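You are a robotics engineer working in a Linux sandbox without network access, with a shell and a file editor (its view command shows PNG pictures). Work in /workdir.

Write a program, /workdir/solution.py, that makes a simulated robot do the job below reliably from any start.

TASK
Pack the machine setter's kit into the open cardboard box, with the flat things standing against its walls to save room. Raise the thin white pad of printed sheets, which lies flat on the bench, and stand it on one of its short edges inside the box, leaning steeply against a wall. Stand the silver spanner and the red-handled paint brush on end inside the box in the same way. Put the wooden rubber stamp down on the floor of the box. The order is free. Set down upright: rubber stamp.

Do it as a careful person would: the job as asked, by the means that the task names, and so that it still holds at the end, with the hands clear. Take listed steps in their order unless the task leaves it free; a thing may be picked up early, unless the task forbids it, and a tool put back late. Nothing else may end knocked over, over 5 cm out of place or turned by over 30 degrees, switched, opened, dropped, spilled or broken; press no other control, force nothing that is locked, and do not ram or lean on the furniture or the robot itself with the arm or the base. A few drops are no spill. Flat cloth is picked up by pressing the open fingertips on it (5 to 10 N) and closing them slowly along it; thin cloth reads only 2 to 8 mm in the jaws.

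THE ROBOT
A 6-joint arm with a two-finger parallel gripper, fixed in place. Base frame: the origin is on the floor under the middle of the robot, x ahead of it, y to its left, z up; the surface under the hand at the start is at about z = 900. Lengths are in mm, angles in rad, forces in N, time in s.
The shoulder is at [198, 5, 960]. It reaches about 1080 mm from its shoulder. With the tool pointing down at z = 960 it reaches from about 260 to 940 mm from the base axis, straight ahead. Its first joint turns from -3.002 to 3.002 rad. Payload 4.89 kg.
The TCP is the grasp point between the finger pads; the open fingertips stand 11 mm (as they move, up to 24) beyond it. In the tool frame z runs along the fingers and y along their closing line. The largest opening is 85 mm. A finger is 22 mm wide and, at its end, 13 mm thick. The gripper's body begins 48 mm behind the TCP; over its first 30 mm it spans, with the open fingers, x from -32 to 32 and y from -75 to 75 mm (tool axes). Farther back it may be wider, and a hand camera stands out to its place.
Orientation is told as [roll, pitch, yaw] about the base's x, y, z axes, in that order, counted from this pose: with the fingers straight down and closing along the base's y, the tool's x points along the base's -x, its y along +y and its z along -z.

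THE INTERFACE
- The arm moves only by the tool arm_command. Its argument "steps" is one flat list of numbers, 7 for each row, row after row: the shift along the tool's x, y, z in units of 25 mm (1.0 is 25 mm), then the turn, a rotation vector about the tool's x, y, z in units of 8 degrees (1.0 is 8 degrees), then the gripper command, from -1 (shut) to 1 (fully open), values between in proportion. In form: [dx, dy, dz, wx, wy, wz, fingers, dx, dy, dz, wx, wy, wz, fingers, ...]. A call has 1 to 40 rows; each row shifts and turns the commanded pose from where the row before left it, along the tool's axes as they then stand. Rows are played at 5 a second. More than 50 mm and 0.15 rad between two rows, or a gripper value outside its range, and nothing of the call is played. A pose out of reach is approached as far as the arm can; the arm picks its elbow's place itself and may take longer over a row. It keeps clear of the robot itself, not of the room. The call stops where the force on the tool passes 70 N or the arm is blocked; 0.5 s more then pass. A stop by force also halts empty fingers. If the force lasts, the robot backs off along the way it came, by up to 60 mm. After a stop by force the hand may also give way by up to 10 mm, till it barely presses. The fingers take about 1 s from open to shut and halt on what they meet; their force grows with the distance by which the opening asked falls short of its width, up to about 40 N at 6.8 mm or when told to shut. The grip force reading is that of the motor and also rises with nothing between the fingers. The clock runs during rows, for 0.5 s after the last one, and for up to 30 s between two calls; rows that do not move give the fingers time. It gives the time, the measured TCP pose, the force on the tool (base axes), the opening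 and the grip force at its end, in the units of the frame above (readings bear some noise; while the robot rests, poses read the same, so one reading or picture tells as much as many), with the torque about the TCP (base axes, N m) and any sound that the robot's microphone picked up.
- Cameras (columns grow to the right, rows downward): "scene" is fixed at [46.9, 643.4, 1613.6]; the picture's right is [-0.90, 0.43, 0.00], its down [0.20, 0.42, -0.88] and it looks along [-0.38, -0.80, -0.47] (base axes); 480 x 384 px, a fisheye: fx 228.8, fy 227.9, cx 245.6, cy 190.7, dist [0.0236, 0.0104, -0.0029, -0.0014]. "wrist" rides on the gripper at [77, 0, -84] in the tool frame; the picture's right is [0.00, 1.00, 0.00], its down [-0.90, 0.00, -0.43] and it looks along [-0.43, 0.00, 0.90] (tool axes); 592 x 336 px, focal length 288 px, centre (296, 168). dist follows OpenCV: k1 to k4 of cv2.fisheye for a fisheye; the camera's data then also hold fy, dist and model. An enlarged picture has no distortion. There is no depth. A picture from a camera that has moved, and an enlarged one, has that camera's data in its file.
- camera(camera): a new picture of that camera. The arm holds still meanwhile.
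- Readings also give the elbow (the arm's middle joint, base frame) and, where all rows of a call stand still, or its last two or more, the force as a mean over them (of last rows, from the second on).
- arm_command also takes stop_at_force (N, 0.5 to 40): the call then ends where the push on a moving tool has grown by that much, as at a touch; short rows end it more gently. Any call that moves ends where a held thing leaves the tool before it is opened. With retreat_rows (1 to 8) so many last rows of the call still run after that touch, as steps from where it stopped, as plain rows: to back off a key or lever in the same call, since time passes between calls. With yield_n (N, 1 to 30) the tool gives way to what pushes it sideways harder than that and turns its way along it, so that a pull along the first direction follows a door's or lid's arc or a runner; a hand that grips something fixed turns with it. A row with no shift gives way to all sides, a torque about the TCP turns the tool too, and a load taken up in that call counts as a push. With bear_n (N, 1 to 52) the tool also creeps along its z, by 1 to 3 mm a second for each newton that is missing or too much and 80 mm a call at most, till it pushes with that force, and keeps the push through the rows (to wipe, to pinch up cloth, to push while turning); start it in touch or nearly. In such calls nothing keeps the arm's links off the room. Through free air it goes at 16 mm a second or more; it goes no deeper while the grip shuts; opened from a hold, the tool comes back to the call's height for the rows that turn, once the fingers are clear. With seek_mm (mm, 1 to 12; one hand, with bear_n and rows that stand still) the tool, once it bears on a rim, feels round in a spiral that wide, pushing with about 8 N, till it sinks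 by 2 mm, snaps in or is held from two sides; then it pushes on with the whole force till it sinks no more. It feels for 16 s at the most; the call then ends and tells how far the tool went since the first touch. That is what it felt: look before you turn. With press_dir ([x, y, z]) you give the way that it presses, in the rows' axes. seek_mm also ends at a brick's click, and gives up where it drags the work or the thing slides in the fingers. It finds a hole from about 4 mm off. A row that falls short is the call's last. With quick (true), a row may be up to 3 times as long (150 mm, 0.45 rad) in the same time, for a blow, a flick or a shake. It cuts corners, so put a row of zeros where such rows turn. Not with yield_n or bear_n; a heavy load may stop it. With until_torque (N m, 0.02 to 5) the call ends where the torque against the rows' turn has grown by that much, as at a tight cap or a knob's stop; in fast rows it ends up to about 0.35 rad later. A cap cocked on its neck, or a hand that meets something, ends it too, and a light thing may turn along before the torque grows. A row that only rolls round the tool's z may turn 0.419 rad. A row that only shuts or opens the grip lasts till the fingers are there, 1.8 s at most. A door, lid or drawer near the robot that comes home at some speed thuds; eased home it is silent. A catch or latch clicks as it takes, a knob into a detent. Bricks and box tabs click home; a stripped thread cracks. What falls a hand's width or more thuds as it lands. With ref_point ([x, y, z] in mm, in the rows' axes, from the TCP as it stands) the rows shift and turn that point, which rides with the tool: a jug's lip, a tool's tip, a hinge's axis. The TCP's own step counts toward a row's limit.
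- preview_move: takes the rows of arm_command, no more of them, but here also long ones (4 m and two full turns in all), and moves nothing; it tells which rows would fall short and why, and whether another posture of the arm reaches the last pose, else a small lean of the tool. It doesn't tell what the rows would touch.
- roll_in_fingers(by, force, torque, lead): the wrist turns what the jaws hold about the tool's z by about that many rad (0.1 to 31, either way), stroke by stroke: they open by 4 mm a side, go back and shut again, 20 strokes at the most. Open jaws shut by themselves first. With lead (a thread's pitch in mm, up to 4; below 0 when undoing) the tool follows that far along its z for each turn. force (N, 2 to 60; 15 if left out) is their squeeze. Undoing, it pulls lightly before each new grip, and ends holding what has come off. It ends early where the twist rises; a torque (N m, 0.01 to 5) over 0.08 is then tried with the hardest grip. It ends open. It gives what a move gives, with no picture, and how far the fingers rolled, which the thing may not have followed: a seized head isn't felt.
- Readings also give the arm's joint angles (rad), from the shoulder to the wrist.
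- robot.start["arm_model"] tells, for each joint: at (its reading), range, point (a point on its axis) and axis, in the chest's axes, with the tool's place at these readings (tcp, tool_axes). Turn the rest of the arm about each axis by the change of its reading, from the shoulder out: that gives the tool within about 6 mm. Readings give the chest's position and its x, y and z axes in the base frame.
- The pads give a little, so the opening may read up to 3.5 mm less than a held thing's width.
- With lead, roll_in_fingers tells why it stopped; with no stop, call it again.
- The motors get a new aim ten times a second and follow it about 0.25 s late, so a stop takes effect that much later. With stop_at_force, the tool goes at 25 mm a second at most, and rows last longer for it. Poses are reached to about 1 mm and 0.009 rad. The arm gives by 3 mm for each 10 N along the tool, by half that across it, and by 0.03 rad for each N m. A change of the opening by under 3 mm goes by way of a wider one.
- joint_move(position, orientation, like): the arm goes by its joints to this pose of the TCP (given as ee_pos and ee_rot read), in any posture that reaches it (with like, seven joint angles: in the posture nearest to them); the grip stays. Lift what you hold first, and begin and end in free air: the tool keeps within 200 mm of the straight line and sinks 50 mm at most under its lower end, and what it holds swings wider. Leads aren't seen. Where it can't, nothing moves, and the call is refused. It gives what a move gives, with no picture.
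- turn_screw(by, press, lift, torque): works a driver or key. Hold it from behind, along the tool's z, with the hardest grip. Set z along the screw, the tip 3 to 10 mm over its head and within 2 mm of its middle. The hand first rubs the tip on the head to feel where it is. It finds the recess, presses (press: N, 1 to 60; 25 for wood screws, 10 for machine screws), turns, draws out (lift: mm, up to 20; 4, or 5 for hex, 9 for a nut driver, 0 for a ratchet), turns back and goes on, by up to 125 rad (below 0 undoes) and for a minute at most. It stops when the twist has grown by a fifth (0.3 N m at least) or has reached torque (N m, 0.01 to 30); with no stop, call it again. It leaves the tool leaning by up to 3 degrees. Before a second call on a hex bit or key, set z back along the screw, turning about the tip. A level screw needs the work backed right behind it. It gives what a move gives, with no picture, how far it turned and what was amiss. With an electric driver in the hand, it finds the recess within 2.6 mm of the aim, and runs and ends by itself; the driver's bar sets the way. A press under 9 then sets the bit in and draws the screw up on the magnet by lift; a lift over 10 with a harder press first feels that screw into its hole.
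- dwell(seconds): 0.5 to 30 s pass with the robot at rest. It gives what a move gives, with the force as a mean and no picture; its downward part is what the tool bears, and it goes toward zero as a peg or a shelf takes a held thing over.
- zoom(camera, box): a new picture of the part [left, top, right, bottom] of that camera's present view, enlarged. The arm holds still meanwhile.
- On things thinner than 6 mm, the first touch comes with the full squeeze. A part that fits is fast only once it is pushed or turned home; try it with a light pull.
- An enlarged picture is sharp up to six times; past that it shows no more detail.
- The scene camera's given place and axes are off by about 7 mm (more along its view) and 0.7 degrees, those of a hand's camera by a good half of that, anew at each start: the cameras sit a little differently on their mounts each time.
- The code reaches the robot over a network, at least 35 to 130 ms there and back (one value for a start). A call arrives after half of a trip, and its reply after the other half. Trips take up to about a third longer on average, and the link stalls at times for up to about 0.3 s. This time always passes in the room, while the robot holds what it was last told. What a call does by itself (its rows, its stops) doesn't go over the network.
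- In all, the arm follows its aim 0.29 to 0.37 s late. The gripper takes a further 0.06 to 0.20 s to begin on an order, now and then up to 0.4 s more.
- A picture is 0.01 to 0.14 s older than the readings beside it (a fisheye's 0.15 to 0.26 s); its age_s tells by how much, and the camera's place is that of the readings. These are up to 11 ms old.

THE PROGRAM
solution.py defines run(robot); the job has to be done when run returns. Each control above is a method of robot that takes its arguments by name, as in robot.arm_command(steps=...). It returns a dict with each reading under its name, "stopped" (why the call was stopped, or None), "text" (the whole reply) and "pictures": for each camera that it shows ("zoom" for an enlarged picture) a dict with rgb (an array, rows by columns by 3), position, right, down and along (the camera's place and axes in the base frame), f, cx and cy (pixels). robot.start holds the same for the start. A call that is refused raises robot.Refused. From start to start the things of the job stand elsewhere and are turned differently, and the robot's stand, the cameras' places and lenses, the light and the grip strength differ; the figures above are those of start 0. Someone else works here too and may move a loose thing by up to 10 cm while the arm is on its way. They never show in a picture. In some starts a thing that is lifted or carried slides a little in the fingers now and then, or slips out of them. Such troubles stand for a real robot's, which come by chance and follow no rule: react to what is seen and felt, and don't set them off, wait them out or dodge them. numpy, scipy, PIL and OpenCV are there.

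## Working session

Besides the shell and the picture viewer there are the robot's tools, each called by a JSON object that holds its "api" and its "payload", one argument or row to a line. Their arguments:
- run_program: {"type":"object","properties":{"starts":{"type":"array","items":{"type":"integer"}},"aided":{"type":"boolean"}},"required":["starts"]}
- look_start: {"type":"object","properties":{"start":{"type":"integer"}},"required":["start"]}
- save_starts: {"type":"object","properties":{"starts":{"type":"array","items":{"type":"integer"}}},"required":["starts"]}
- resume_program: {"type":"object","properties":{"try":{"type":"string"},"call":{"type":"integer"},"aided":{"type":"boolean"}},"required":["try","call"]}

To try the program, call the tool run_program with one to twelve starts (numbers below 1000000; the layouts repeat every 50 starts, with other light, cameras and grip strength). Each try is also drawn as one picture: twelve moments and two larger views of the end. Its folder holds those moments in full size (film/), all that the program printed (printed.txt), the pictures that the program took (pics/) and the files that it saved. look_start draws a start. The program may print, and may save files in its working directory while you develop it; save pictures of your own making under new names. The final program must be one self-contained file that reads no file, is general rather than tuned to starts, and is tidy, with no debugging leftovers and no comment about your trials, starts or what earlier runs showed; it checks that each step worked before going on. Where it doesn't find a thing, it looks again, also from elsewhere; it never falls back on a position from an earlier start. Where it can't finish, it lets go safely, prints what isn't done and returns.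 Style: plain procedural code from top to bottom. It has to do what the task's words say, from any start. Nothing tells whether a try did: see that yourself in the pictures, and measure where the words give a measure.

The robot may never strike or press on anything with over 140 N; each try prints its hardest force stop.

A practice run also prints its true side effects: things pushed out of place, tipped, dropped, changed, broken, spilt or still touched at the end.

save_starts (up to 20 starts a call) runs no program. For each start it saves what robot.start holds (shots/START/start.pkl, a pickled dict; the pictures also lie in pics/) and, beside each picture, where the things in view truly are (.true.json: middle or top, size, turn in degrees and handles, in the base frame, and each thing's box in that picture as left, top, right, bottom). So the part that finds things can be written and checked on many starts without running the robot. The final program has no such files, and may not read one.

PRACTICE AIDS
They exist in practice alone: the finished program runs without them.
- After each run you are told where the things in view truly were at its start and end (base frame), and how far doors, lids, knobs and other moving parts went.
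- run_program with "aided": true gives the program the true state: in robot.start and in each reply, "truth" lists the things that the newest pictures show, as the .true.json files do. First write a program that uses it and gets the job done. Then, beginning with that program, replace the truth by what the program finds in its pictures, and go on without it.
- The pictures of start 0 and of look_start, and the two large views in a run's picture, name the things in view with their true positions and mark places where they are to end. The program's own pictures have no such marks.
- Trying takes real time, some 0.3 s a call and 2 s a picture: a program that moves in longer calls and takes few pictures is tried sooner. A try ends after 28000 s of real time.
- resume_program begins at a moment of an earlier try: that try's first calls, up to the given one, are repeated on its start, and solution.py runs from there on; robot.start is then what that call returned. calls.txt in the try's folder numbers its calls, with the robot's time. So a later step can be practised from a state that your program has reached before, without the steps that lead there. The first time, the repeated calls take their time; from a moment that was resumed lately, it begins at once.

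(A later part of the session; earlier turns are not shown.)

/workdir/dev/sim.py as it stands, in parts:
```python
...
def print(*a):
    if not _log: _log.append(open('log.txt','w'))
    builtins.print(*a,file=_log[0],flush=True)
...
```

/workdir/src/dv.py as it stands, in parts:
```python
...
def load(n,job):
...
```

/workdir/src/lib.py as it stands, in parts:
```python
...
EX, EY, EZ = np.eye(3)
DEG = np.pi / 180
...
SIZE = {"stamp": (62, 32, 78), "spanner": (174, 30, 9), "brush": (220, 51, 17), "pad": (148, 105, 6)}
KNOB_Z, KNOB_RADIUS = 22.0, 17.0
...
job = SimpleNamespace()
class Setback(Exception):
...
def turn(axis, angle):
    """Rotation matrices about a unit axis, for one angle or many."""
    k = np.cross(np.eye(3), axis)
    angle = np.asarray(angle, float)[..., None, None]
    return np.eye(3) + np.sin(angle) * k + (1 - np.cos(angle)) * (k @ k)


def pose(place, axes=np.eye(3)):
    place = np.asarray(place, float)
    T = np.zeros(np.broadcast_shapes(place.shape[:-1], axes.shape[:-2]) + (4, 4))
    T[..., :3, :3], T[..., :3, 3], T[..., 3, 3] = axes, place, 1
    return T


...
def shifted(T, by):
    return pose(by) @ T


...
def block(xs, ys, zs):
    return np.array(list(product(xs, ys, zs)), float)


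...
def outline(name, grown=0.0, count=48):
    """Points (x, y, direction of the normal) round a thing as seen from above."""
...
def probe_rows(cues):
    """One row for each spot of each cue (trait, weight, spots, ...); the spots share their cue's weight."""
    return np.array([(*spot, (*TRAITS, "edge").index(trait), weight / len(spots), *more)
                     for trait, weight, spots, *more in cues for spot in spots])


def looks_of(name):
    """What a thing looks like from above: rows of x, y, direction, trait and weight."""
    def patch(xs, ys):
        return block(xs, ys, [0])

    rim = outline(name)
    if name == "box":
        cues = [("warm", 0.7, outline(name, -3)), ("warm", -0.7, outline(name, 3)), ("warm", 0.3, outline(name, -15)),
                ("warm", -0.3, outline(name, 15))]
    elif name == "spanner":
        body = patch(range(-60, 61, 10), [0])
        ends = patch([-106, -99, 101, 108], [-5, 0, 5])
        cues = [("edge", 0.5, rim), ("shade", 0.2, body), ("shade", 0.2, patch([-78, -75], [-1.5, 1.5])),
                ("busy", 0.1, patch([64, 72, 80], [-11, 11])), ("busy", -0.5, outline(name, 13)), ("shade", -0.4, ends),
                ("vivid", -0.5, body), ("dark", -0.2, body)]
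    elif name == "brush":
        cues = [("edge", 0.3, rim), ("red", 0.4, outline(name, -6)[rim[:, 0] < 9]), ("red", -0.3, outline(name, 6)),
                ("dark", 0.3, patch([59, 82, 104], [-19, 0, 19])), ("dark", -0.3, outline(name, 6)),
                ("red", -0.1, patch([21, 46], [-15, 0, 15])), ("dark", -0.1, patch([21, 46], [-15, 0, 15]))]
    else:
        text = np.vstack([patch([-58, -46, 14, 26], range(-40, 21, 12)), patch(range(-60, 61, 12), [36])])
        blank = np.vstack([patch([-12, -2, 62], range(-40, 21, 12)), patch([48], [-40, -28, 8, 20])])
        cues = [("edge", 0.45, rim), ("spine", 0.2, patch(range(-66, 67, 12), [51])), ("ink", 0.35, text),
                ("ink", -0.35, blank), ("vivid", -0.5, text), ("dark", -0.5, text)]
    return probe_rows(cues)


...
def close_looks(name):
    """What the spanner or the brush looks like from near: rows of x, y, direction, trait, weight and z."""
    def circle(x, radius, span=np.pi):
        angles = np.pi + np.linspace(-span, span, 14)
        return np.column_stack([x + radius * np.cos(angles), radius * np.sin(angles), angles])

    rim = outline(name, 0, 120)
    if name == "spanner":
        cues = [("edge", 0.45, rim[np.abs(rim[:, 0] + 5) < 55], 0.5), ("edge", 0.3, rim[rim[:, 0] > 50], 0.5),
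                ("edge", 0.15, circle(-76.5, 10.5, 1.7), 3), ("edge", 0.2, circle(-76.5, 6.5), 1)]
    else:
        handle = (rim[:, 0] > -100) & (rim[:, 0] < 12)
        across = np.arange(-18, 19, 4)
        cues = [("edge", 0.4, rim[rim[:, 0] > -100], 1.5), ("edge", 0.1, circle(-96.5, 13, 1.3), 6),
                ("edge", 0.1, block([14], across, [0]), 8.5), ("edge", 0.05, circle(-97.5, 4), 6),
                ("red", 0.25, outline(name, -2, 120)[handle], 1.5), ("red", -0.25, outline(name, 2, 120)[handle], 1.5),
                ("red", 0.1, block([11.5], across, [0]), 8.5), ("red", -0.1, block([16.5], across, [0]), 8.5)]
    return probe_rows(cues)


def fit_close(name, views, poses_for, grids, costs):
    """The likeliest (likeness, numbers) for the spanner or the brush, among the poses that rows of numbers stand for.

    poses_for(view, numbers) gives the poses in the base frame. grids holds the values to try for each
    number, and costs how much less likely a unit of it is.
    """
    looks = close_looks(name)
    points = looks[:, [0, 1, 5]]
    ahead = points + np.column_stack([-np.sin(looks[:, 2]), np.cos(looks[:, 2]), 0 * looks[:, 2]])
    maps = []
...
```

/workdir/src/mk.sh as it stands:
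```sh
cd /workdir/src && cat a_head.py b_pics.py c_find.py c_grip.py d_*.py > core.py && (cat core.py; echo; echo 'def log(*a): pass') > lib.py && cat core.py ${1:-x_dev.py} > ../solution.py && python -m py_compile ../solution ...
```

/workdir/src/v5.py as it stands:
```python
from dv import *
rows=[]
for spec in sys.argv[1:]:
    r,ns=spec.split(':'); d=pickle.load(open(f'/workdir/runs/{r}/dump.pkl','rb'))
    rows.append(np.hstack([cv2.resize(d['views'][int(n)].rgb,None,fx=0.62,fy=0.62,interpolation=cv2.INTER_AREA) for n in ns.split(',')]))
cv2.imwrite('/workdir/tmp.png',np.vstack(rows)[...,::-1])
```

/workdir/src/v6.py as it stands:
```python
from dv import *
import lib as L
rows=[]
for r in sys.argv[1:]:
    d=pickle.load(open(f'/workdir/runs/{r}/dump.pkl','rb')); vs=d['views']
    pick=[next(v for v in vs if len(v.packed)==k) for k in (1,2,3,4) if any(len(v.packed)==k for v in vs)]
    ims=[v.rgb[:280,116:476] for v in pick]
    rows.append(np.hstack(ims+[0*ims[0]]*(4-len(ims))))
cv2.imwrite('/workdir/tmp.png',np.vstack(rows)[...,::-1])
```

View /workdir/start0/pics/000_scene.png

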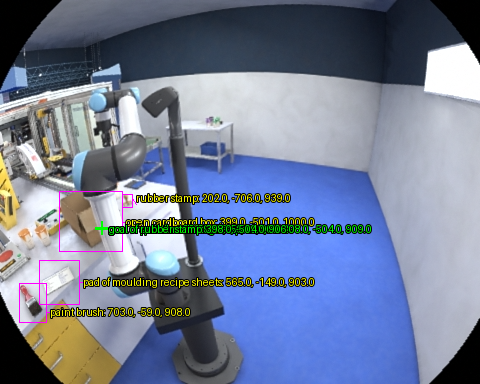

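```bash
cd /workdir && ls runs runs/015_start3 && cat runs/015_start3/log.txt | cut -c1-220 | head -90 && cd src && python v6.py 015_start3 015_start4 015_start10
```

```text
runs:
002_start1
005_start1
006_start1
007_start13
008_start0
008_start17
008_start2
008_start22
008_start5
008_start9
009_start1
010_start1
011_start1
012_start12
012_start20
012_start23
012_start27
012_start43
012_start9
013_start0
013_start12
013_start17
013_start20
013_start23
013_start27
013_start28
013_start43
013_start5
013_start9
014_start0
014_start5
015_start10
015_start11
015_start2
015_start3
015_start4
015_start6
015_start7
015_start8
016_start7
017_start6
018_start6
019_start11
019_start6
020_start0
020_start11
020_start3
020_start6
020_start7
020_start9

runs/015_start3:
calls.txt
dump.pkl
film
film.png
log.txt
pics
printed.txt
solution.py
state105.pkl
state113.pkl
state122.pkl
state133.pkl
state34.pkl
state44.pkl
state51.pkl
state65.pkl
state73.pkl
state75.pkl
state77.pkl
state79.pkl
state81.pkl
state90.pkl
state92.pkl
['stopped', 'text', 't', 'ee_pos', 'ee_rot', 'ft_force', 'moment', 'grip_width', 'gripper_force', 'joint angles', 'elbow', "joints allow a turn about the tool's z of", 'chest position', 'chest axes', 'truth', 'pictures']
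  38.1 spot box 0.55 [449.4 -533.4 1100.0 y121.5] err [-0.2 -1.5] 0.5 pic15
  38.1 spot stamp 0.82 [68.9 -802.5 939.0 y4.6] err [-1.9 -0.5] 5.6 pic15
  38.1 spot spanner 0.72 [989.6 198.8 904.5 y90.3] err [ 0.8 -1.6] 1.3 pic15
  38.1 spot brush 0.86 [878.3 -89.3 908.5 y-41.2] err [-1.7 -0.6] -0.2 pic15
  38.1 spot pad 0.90 [573.3 -300.0 903.0 y25.5] err [ 1.2 -0.6] -0.5 pic15
  71.7 spot box 0.92 [450.0 -534.5 1100.0 y-58.7] err [-1.5 -1.5] 0.3 pic16
  71.7 move stamp take call34
  76.5 spot stamp 0.87 [67.2 -802.4 939.0 y2.7] err [-0.2 -0.6] 3.7 pic17
  84.4 shut 31.20 34.00
  84.4 held pic18 w=31.2 inhand [-2.3  0.3 22.1] model [-2.  -0.3 22.1] tilt 0 z [900.0, 978.0]
  86.0 live {'name': 'rubber stamp', 'centre': [67.0, -803.0, 953.0], 'size': [62.0, 32.0, 78.0], 'yaw': 179.0, 'tilt': 0, 'foot_top_z': [914.0, 992.0], 'handles': [[67.0, -803.0, 975.0]]}
  87.7 live {'name': 'rubber stamp', 'centre': [67.0, -802.0, 1008.0], 'size': [62.0, 32.0, 78.0], 'yaw': 179.0, 'tilt': 0, 'foot_top_z': [969.0, 1047.0], 'handles': [[67.0, -802.0, 1030.0]]}
  87.7 lifted pic19 w=31.2 inhand [-1.7  0.3 21.7] model [-2.  -0.3 22.1] tilt 0 z [969.0, 1047.0]
  92.7 live {'name': 'rubber stamp', 'centre': [451.0, -535.0, 1171.0], 'size': [62.0, 32.0, 78.0], 'yaw': -63.0, 'tilt': 0, 'foot_top_z': [1131.0, 1210.0], 'handles': [[451.0, -535.0, 1192.0]]}
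  92.7 over pic20 w=31.2 inhand [-1.9 -0.  21.7] model [-2.  -0.3 22.1] tilt 0 z [1131.0, 1210.0] call44
  95.3 live {'name': 'rubber stamp', 'centre': [451.0, -533.0, 952.0], 'size': [62.0, 32.0, 78.0], 'yaw': -63.0, 'tilt': 0, 'foot_top_z': [913.0, 991.0], 'handles': [[451.0, -533.0, 974.0]]}
  98.0 call46 STOP stopped in row 10: the force on the tool changed by as much as was asked; the commanded pose now lies on the row's line, as far along as the tool got [] rows 23 p [451.3, -533.6, 967.1]
  98.0 live {'name': 'rubber stamp', 'centre': [452.0, -535.0, 945.0], 'size': [62.0, 32.0, 78.0], 'yaw': -63.0, 'tilt': 0, 'foot_top_z': [906.0, 984.0], 'handles': [[452.0, -535.0, 967.0]]}
  98.0 floor True -0.00 pic21 w=31.2 inhand [-1.6 -0.2 22.1] model [-2.  -0.3 22.1] tilt 0 z [906.0, 984.0]
 107.9 spot box 0.97 [449.9 -535.2 1100.0 y-58.7] err [-2. -1.] 0.3 pic22
 107.9 move brush take call51
 119.6 spot brush 0.86 [879.8 -89.2 908.5 y-43.2] err [-0.7  0.5] -2.2 pic23
 125.0 call57 STOP stopped in row 8: the force on the tool changed by as much as was asked; the commanded pose now lies on the row's line, as far along as the tool got [] rows 10 p [822.1, -35.1, 923.0]
 125.0 touch 0.28
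 129.5 shut 30.50 27.55
 129.5 held pic24 w=30.5 inhand [49.6  0.1 65.4] model [49.4 -0.4 64.5] tilt 0 z [900.0, 917.0]
 131.1 live {'name': 'paint brush', 'centre': [880.0, -89.0, 923.0], 'size': [220.0, 51.0, 17.0], 'yaw': -43.0, 'tilt': 0, 'foot_top_z': [915.0, 932.0], 'handles': [[833.0, -45.0, 923.0]]}
 132.8 live {'name': 'paint brush', 'centre': [879.0, -90.0, 979.0], 'size': [220.0, 51.0, 17.0], 'yaw': -43.0, 'tilt': 0, 'foot_top_z': [970.0, 988.0], 'handles': [[832.0, -46.0, 978.0]]}
 132.8 lifted pic25 w=30.5 inhand [49.4  0.2 65. ] model [49.4 -0.4 64.5] tilt 0 z [970.0, 988.0]
 142.9 live {'name': 'paint brush', 'centre': [500.0, -616.0, 1240.0], 'size': [220.0, 51.0, 17.0], 'yaw': 122.0, 'tilt': 76, 'foot_top_z': [1131.0, 1349.0], 'handles': [[508.0, -629.0, 1302.0]]}
 142.9 over pic26 w=30.5 inhand [49.5  0.1 65.8] model [49.4 -0.4 64.5] tilt 76 z [1131.0, 1349.0] call65
 146.0 live {'name': 'paint brush', 'centre': [501.0, -620.0, 1023.0], 'size': [220.0, 51.0, 17.0], 'yaw': 122.0, 'tilt': 76, 'foot_top_z': [914.0, 1132.0], 'handles': [[509.0, -634.0, 1086.0]]}
 149.1 call67 STOP stopped in row 12: the force on the tool changed by as much as was asked; the commanded pose now lies on the row's line, as far along as the tool got [] rows 23 p [501.7, -620.9, 1095.8]
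 149.1 live {'name': 'paint brush', 'centre': [501.0, -620.0, 1014.0], 'size': [220.0, 51.0, 17.0], 'yaw': 122.0, 'tilt': 76, 'foot_top_z': [905.0, 1123.0], 'handles': [[509.0, -634.0, 1076.0]]}
 149.1 floor True -0.25 pic27 w=30.5 inhand [49.4  0.1 65.2] model [49.4 -0.4 64.5] tilt 76 z [905.0, 1123.0]
 159.8 spot box 0.90 [450.4 -533.8 1100.0 y-58.0] err [-1.  -2.2] 1.0 pic28
 159.8 move spanner slide call73
 169.6 spot spanner 0.66 [988.5 198.1 904.5 y-94.3] err [ 0.1 -0.5] 176.7 pic29
 169.6 move spanner slide call75
 171.3 spot spanner 0.69 [986.5 203.9 904.5 y84.1] err [5.8 1.6] -4.9 pic30
 171.3 move spanner slide call77
 178.3 spot spanner 0.65 [990.7 233.7 904.5 y87.8] err [35.7 -2.1] -1.2 pic31
 178.3 move spanner slide call79
 179.9 spot spanner 0.74 [989.7 196.8 904.5 y90.4] err [-1.2 -1.7] 1.4 pic32
 179.9 move spanner slide call81
 186.6 spot spanner 0.70 [986.6 203.1 904.5 y83.8] err [5.1 1.5] -5.2 pic33
 192.1 call86 STOP stopped in row 9: the force on the tool changed by as much as was asked; the commanded pose now lies on the row's line, as far along as the tool got [] rows 10 p [990.0, 203.3, 924.7]
 192.1 touch -0.20
 196.8 call89 STOP stopped in row 3: the held thing left the tool; the commanded pose is now the measured one [] rows 3 p [962.9, 140.4, 924.2]
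 196.8 MOVED spanner [988. 198. 904.] 89.00 -> [961. 139. 904.] 85.00 tilt 1 pic 34
 196.8 setback spanner the arm was stopped: stopped in row 3: the held thing left the tool; the commanded pose is now the measured one pic34 w=72.4
 196.8 move spanner take call90
 201.5 MOVED spanner [961. 139. 904.] 85.00 -> [968. 146. 904.] 86.00 tilt 1 pic 35
 201.5 spot spanner 0.71 [970.0 149.7 904.5 y82.9] err [ 3.8 -1.7] -3.1 pic35
 201.5 move spanner take call92
 203.2 spot spanner 0.74 [969.6 149.7 904.5 y84.7] err [ 3.8 -1.3] -1.3 pic36
 208.3 call97 STOP stopped in row 7: the force on the tool changed by as much as was asked; the commanded pose now lies on the row's line, as far along as the tool got [] rows 10 p [963.7, 88.1, 923.7]
 208.3 touch 0.22
 212.4 shut 12.90 12.60
 212.4 held pic37 w=12.9 inhand [23.9 -1.1 57.2] model [26.9  0.2 59.7] tilt 1 z [898.0, 909.0]
 214.0 live {'name': 'spanner', 'centre': [968.0, 146.0, 919.0], 'size': [174.0, 30.0, 9.0], 'yaw': 86.0, 'tilt': 1, 'foot_top_z': [913.0, 924.0], 'handles': [[969.0, 147.0, 919.0]]}
 215.8 live {'name': 'spanner', 'centre': [967.0, 146.0, 973.0], 'size': [174.0, 30.0, 9.0], 'yaw': 86.0, 'tilt': 1, 'foot_top_z': [967.0, 978.0], 'handles': [[968.0, 147.0, 973.0]]}
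 215.8 lifted pic38 w=12.9 inhand [23.7 -1.4 57.1] model [26.9  0.2 59.7] tilt 1 z [967.0, 978.0]
 224.1 live {'name': 'spanner', 'centre': [399.0, -567.0, 1217.0], 'size': [174.0, 30.0, 9.0], 'yaw': 38.0, 'tilt': 77, 'foot_top_z': [1131.0, 1303.0], 'handles': [[399.0, -568.0, 1216.0]]}
 224.1 over pic39 w=12.9 inhand [24.4 -1.3 57.2] model [26.9  0.2 59.7] tilt 77 z [1131.0, 1303.0] call105
 227.1 live {'name': 'spanner', 'centre': [387.0, -574.0, 1000.0], 'size': [174.0, 30.0, 9.0], 'yaw': 38.0, 'tilt': 77, 'foot_top_z': [915.0, 1086.0], 'handles': [[388.0, -574.0, 1000.0]]}
 230.4 call107 STOP stopped in row 13: the force on the tool changed by as much as was asked; the commanded pose now lies on the row's line, as far along as the tool got [] rows 23 p [394.8, -570.6, 1053.0]
 230.4 live {'name': 'spanner', 'centre': [388.0, -573.0, 991.0], 'size': [174.0, 30.0, 9.0], 'yaw': 38.0, 'tilt': 77, 'foot_top_z': [905.0, 1077.0], 'handles': [[389.0, -573.0, 990.0]]}
 230.4 floor True -3.72 pic40 w=12.9 inhand [23.7 -1.5 57.7] model [26.9  0.2 59.7] tilt 77 z [905.0, 1077.0]
 238.8 spot box 0.90 [450.3 -534.5 1100.0 y-58.9] err [-1.6 -1.7] 0.1 pic41
 238.8 move pad slide call113
 247.1 spot pad 0.96 [572.4 -300.3 903.0 y25.3] err [ 0.3 -0.4] -0.7 pic42
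 252.6 call118 STOP stopped in row 8: the force on the tool changed by as much as was asked; the commanded pose now lies on the row's line, as far along as the tool got [] rows 10 p [565.0, -302.8, 923.8]
 252.6 touch 0.14
 260.9 call121 STOP stopped in row 3: the held thing left the tool; the commanded pose is now the measured one [] rows 3 p [522.9, -115.0, 923.6]
 260.9 MOVED pad [ 572. -300.  903.] 26.00 -> [ 527. -121.  903.] -45.00 tilt 0 pic 43
 260.9 setback pad the arm was stopped: stopped in row 3: the held thing left the tool; the commanded pose is now the measured one pic43 w=72.3
 260.9 move pad pinch call122
 268.4 MOVED pad [ 527. -121.  903.] -45.00 -> [ 523. -125.  903.] -45.00 tilt 0 pic 44
 268.4 prepinch pic44 w=44.4
 283.1 shut 6.20 6
 283.1 held pic45 w=6.2 inhand [-6.9  0.6 73.2] model [ 0.   0.  73.5] tilt 27 z [900.0, 973.0]
 285.1 live {'name': 'pad of moulding recipe sheets', 'centre': [565.0, -166.0, 976.0], 'size': [148.0, 105.0, 6.0], 'yaw': -45.0, 'tilt': 28, 'foot_top_z': [938.0, 1013.0]}
 285.1 lifted pic46 w=6.2 inhand [-6.3 -0.2 73.5] model [ 0.   0.  73.5] tilt 28 z [938.0, 1014.0]
 295.0 live {'name': 'pad of moulding recipe sheets', 'centre': [480.0, -542.0, 1201.0], 'size': [148.0, 105.0, 6.0], 'yaw': 31.0, 'tilt': 70, 'foot_top_z': [1131.0, 1272.0]}
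 295.0 over pic47 w=6.2 inhand [-7.  -0.5 73. ] model [ 0.   0.  73.5] tilt 70 z [1131.0, 1272.0] call133
 297.9 live {'name': 'pad of moulding recipe sheets', 'centre': [488.0, -537.0, 986.0], 'size': [148.0, 105.0, 6.0], 'yaw': 31.0, 'tilt': 70, 'foot_top_z': [915.0, 1057.0]}
 300.8 call135 STOP stopped in row 12: the force on the tool changed by as much as was asked; the commanded pose now lies on the row's line, as far along as the tool got [] rows 23 p [462.8, -543.8, 1045.7]
 300.8 live {'name': 'pad of moulding recipe sheets', 'centre': [488.0, -537.0, 977.0], 'size': [148.0, 105.0, 6.0], 'yaw': 31.0, 'tilt': 70, 'foot_top_z': [906.0, 1047.0]}
```

View /workdir/tmp.png

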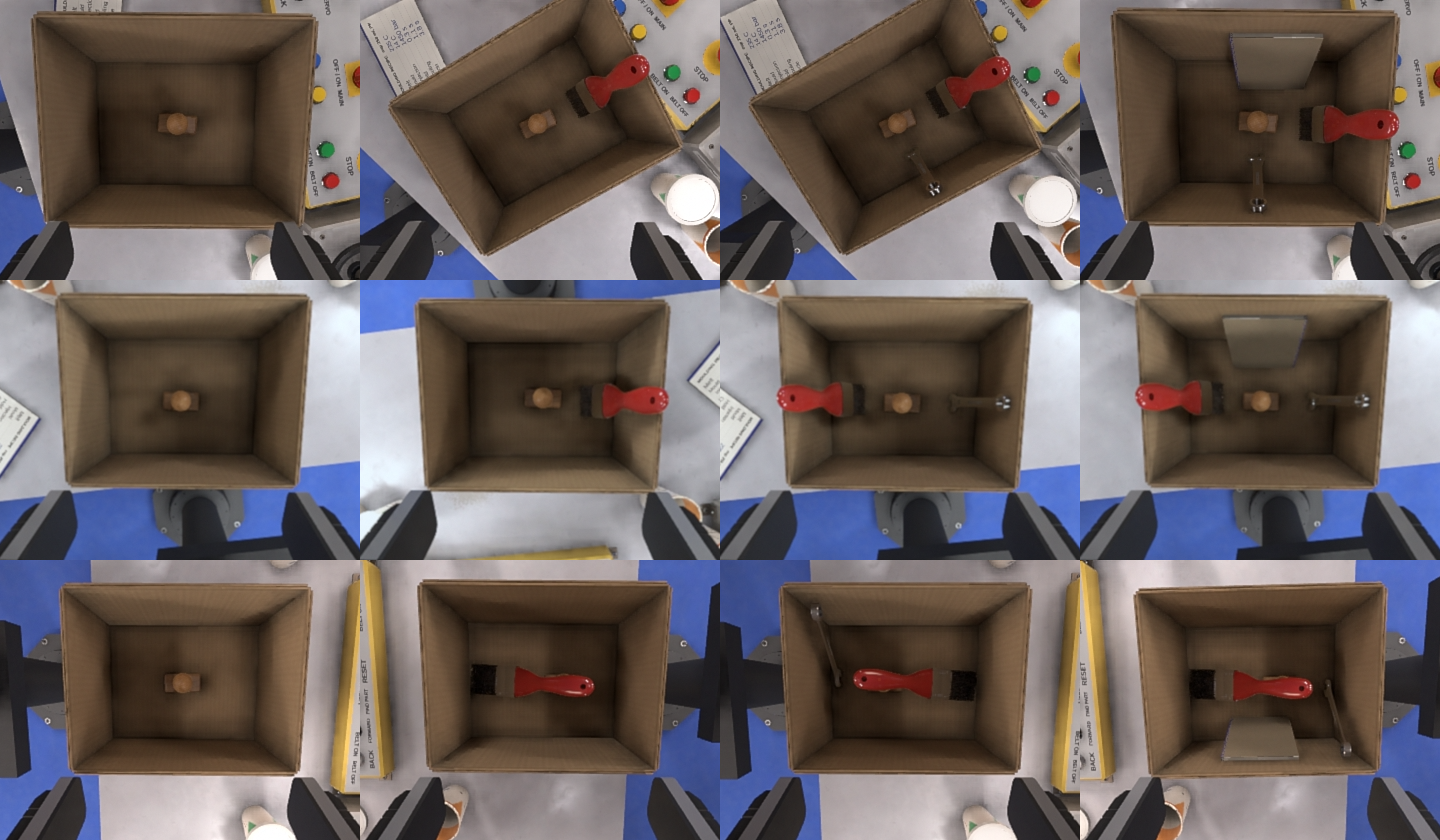

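```bash
cd /workdir && tail -12 runs/015_start3/log.txt | cut -c1-250; cat runs/015_start3/printed.txt | cut -c1-600; cat shots/0/pics/*wrist*.true.json 2>/dev/null | head -60; ls shots | wc -l
```

```text
 295.0 over pic47 w=6.2 inhand [-7.  -0.5 73. ] model [ 0.   0.  73.5] tilt 70 z [1131.0, 1272.0] call133
 297.9 live {'name': 'pad of moulding recipe sheets', 'centre': [488.0, -537.0, 986.0], 'size': [148.0, 105.0, 6.0], 'yaw': 31.0, 'tilt': 70, 'foot_top_z': [915.0, 1057.0]}
 300.8 call135 STOP stopped in row 12: the force on the tool changed by as much as was asked; the commanded pose now lies on the row's line, as far along as the tool got [] rows 23 p [462.8, -543.8, 1045.7]
 300.8 live {'name': 'pad of moulding recipe sheets', 'centre': [488.0, -537.0, 977.0], 'size': [148.0, 105.0, 6.0], 'yaw': 31.0, 'tilt': 70, 'foot_top_z': [906.0, 1047.0]}
 300.8 floor True 0.10 pic48 w=6.2 inhand [-7.1 -0.  73.1] model [ 0.   0.  73.5] tilt 70 z [906.0, 1047.0]
 313.7 MOVED pad [ 488. -537.  977.] 31.00 -> [ 532. -511.  978.] -149.00 tilt 105 pic 49
 313.7 MOVED box [ 450. -531. 1000.] 121.00 -> [ 454. -528. 1000.] 121.00 tilt 0 pic 49
 313.7 MOVED spanner [ 386. -574.  991.] 37.00 -> [ 390. -571.  991.] 37.00 tilt 75 pic 49
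 313.7 MOVED brush [ 501. -621. 1014.] 122.00 -> [ 505. -618. 1014.] 121.00 tilt 76 pic 49
 313.7 MOVED stamp [ 452. -535.  945.] -63.00 -> [ 456. -532.  945.] -63.00 tilt 0 pic 49
 313.7 spot box 0.91 [455.0 -531.3 1100.0 y-58.2] err [-1.3 -7.4] 0.8 pic49
 313.7 cpu 47.08
 196.8 setback spanner the arm was stopped: stopped in row 3: the held thing left the tool; the commanded pose is now the measured one pic34 w=72.4
 260.9 setback pad the arm was stopped: stopped in row 3: the held thing left the tool; the commanded pose is now the measured one pic43 w=72.3
{'pad': (105, [906.0, 1050.0]), 'spanner': (75, [905.0, 1076.0]), 'brush': (76, [905.0, 1123.0]), 'stamp': (0, [906.0, 984.0])}
{"time_s": 0.0, "things": [{"name": "pad of moulding recipe sheets", "centre": [565.0, -149.0, 903.0], "size": [148.0, 105.0, 6.0], "yaw": -154.0, "tilt": 0, "foot_top_z": [900.0, 906.0], "box": [434, 210, 491, 269]}, {"name": "open cardboard box", "centre": [399.0, -501.0, 1000.0], "size": [308.0, 247.0, 200.0], "yaw": 125.0, "tilt": 0, "foot_top_z": [900.0, 1100.0], "box": [187, 94, 421, 324]}, {"name": "paint brush", "centre": [703.0, -59.0, 908.0], "size": [220.0, 51.0, 17.0], "yaw": 128.0, "tilt": 0, "foot_top_z": [900.0, 917.0], "handles": [[743.0, -110.0, 908.0]], "box": [486, 262, 535, 293]}, {"name": "rubber stamp", "centre": [202.0, -706.0, 939.0], "size": [62.0, 32.0, 78.0], "yaw": -163.0, "tilt": 0, "foot_top_z": [900.0, 978.0], "handles": [[202.0, -706.0, 961.0]], "box": [157, 51, 198, 94]}, {"name": "carton", "top": [398.0, -504.0, 906.0], "size": [261.0, 201.0], "yaw": 125.0}, {"name": "cup lid", "centre": [351.0, -782.0, 1004.0], "size": [81.0, 81.0, 9.0], "yaw": -130.0, "tilt": 0, "foot_top_z": [999.0, 1008.0], "box": [100, 155, 155, 202]}]}50
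```

```bash
cd /workdir/src && grep -hE " (over|floor|prepinch) " ../runs/015_start4/log.txt | cut -c1-60; python v5.py 015_start3:20,26,39,47 015_start3:21,27,40,48 015_start3:44,45,46,33
```

```text
  98.5 over pic20 w=31.3 inhand [ 4.2  0.5 22.7] model [ 1.1
 104.2 floor True 0.10 pic21 w=31.3 inhand [ 4.1 -0.3 22.4] 
 145.7 over pic26 w=30.7 inhand [50.8 -0.2 65.8] model [47.6
 150.7 floor True 3.47 pic27 w=30.7 inhand [50.7 -0.3 65.5] 
 186.8 over pic32 w=12.8 inhand [32.3  0.2 56.3] model [32.2
 191.9 floor True 0.06 pic33 w=12.8 inhand [32.2 -0.2 56.1] 
 225.4 prepinch pic37 w=44.4
 243.7 over pic40 w=6.4 inhand [-1.6  0.3 75.1] model [ 0.  
 248.9 floor True 1.40 pic41 w=6.4 inhand [-1.3  0.1 74.7] m
```

View /workdir/tmp.png

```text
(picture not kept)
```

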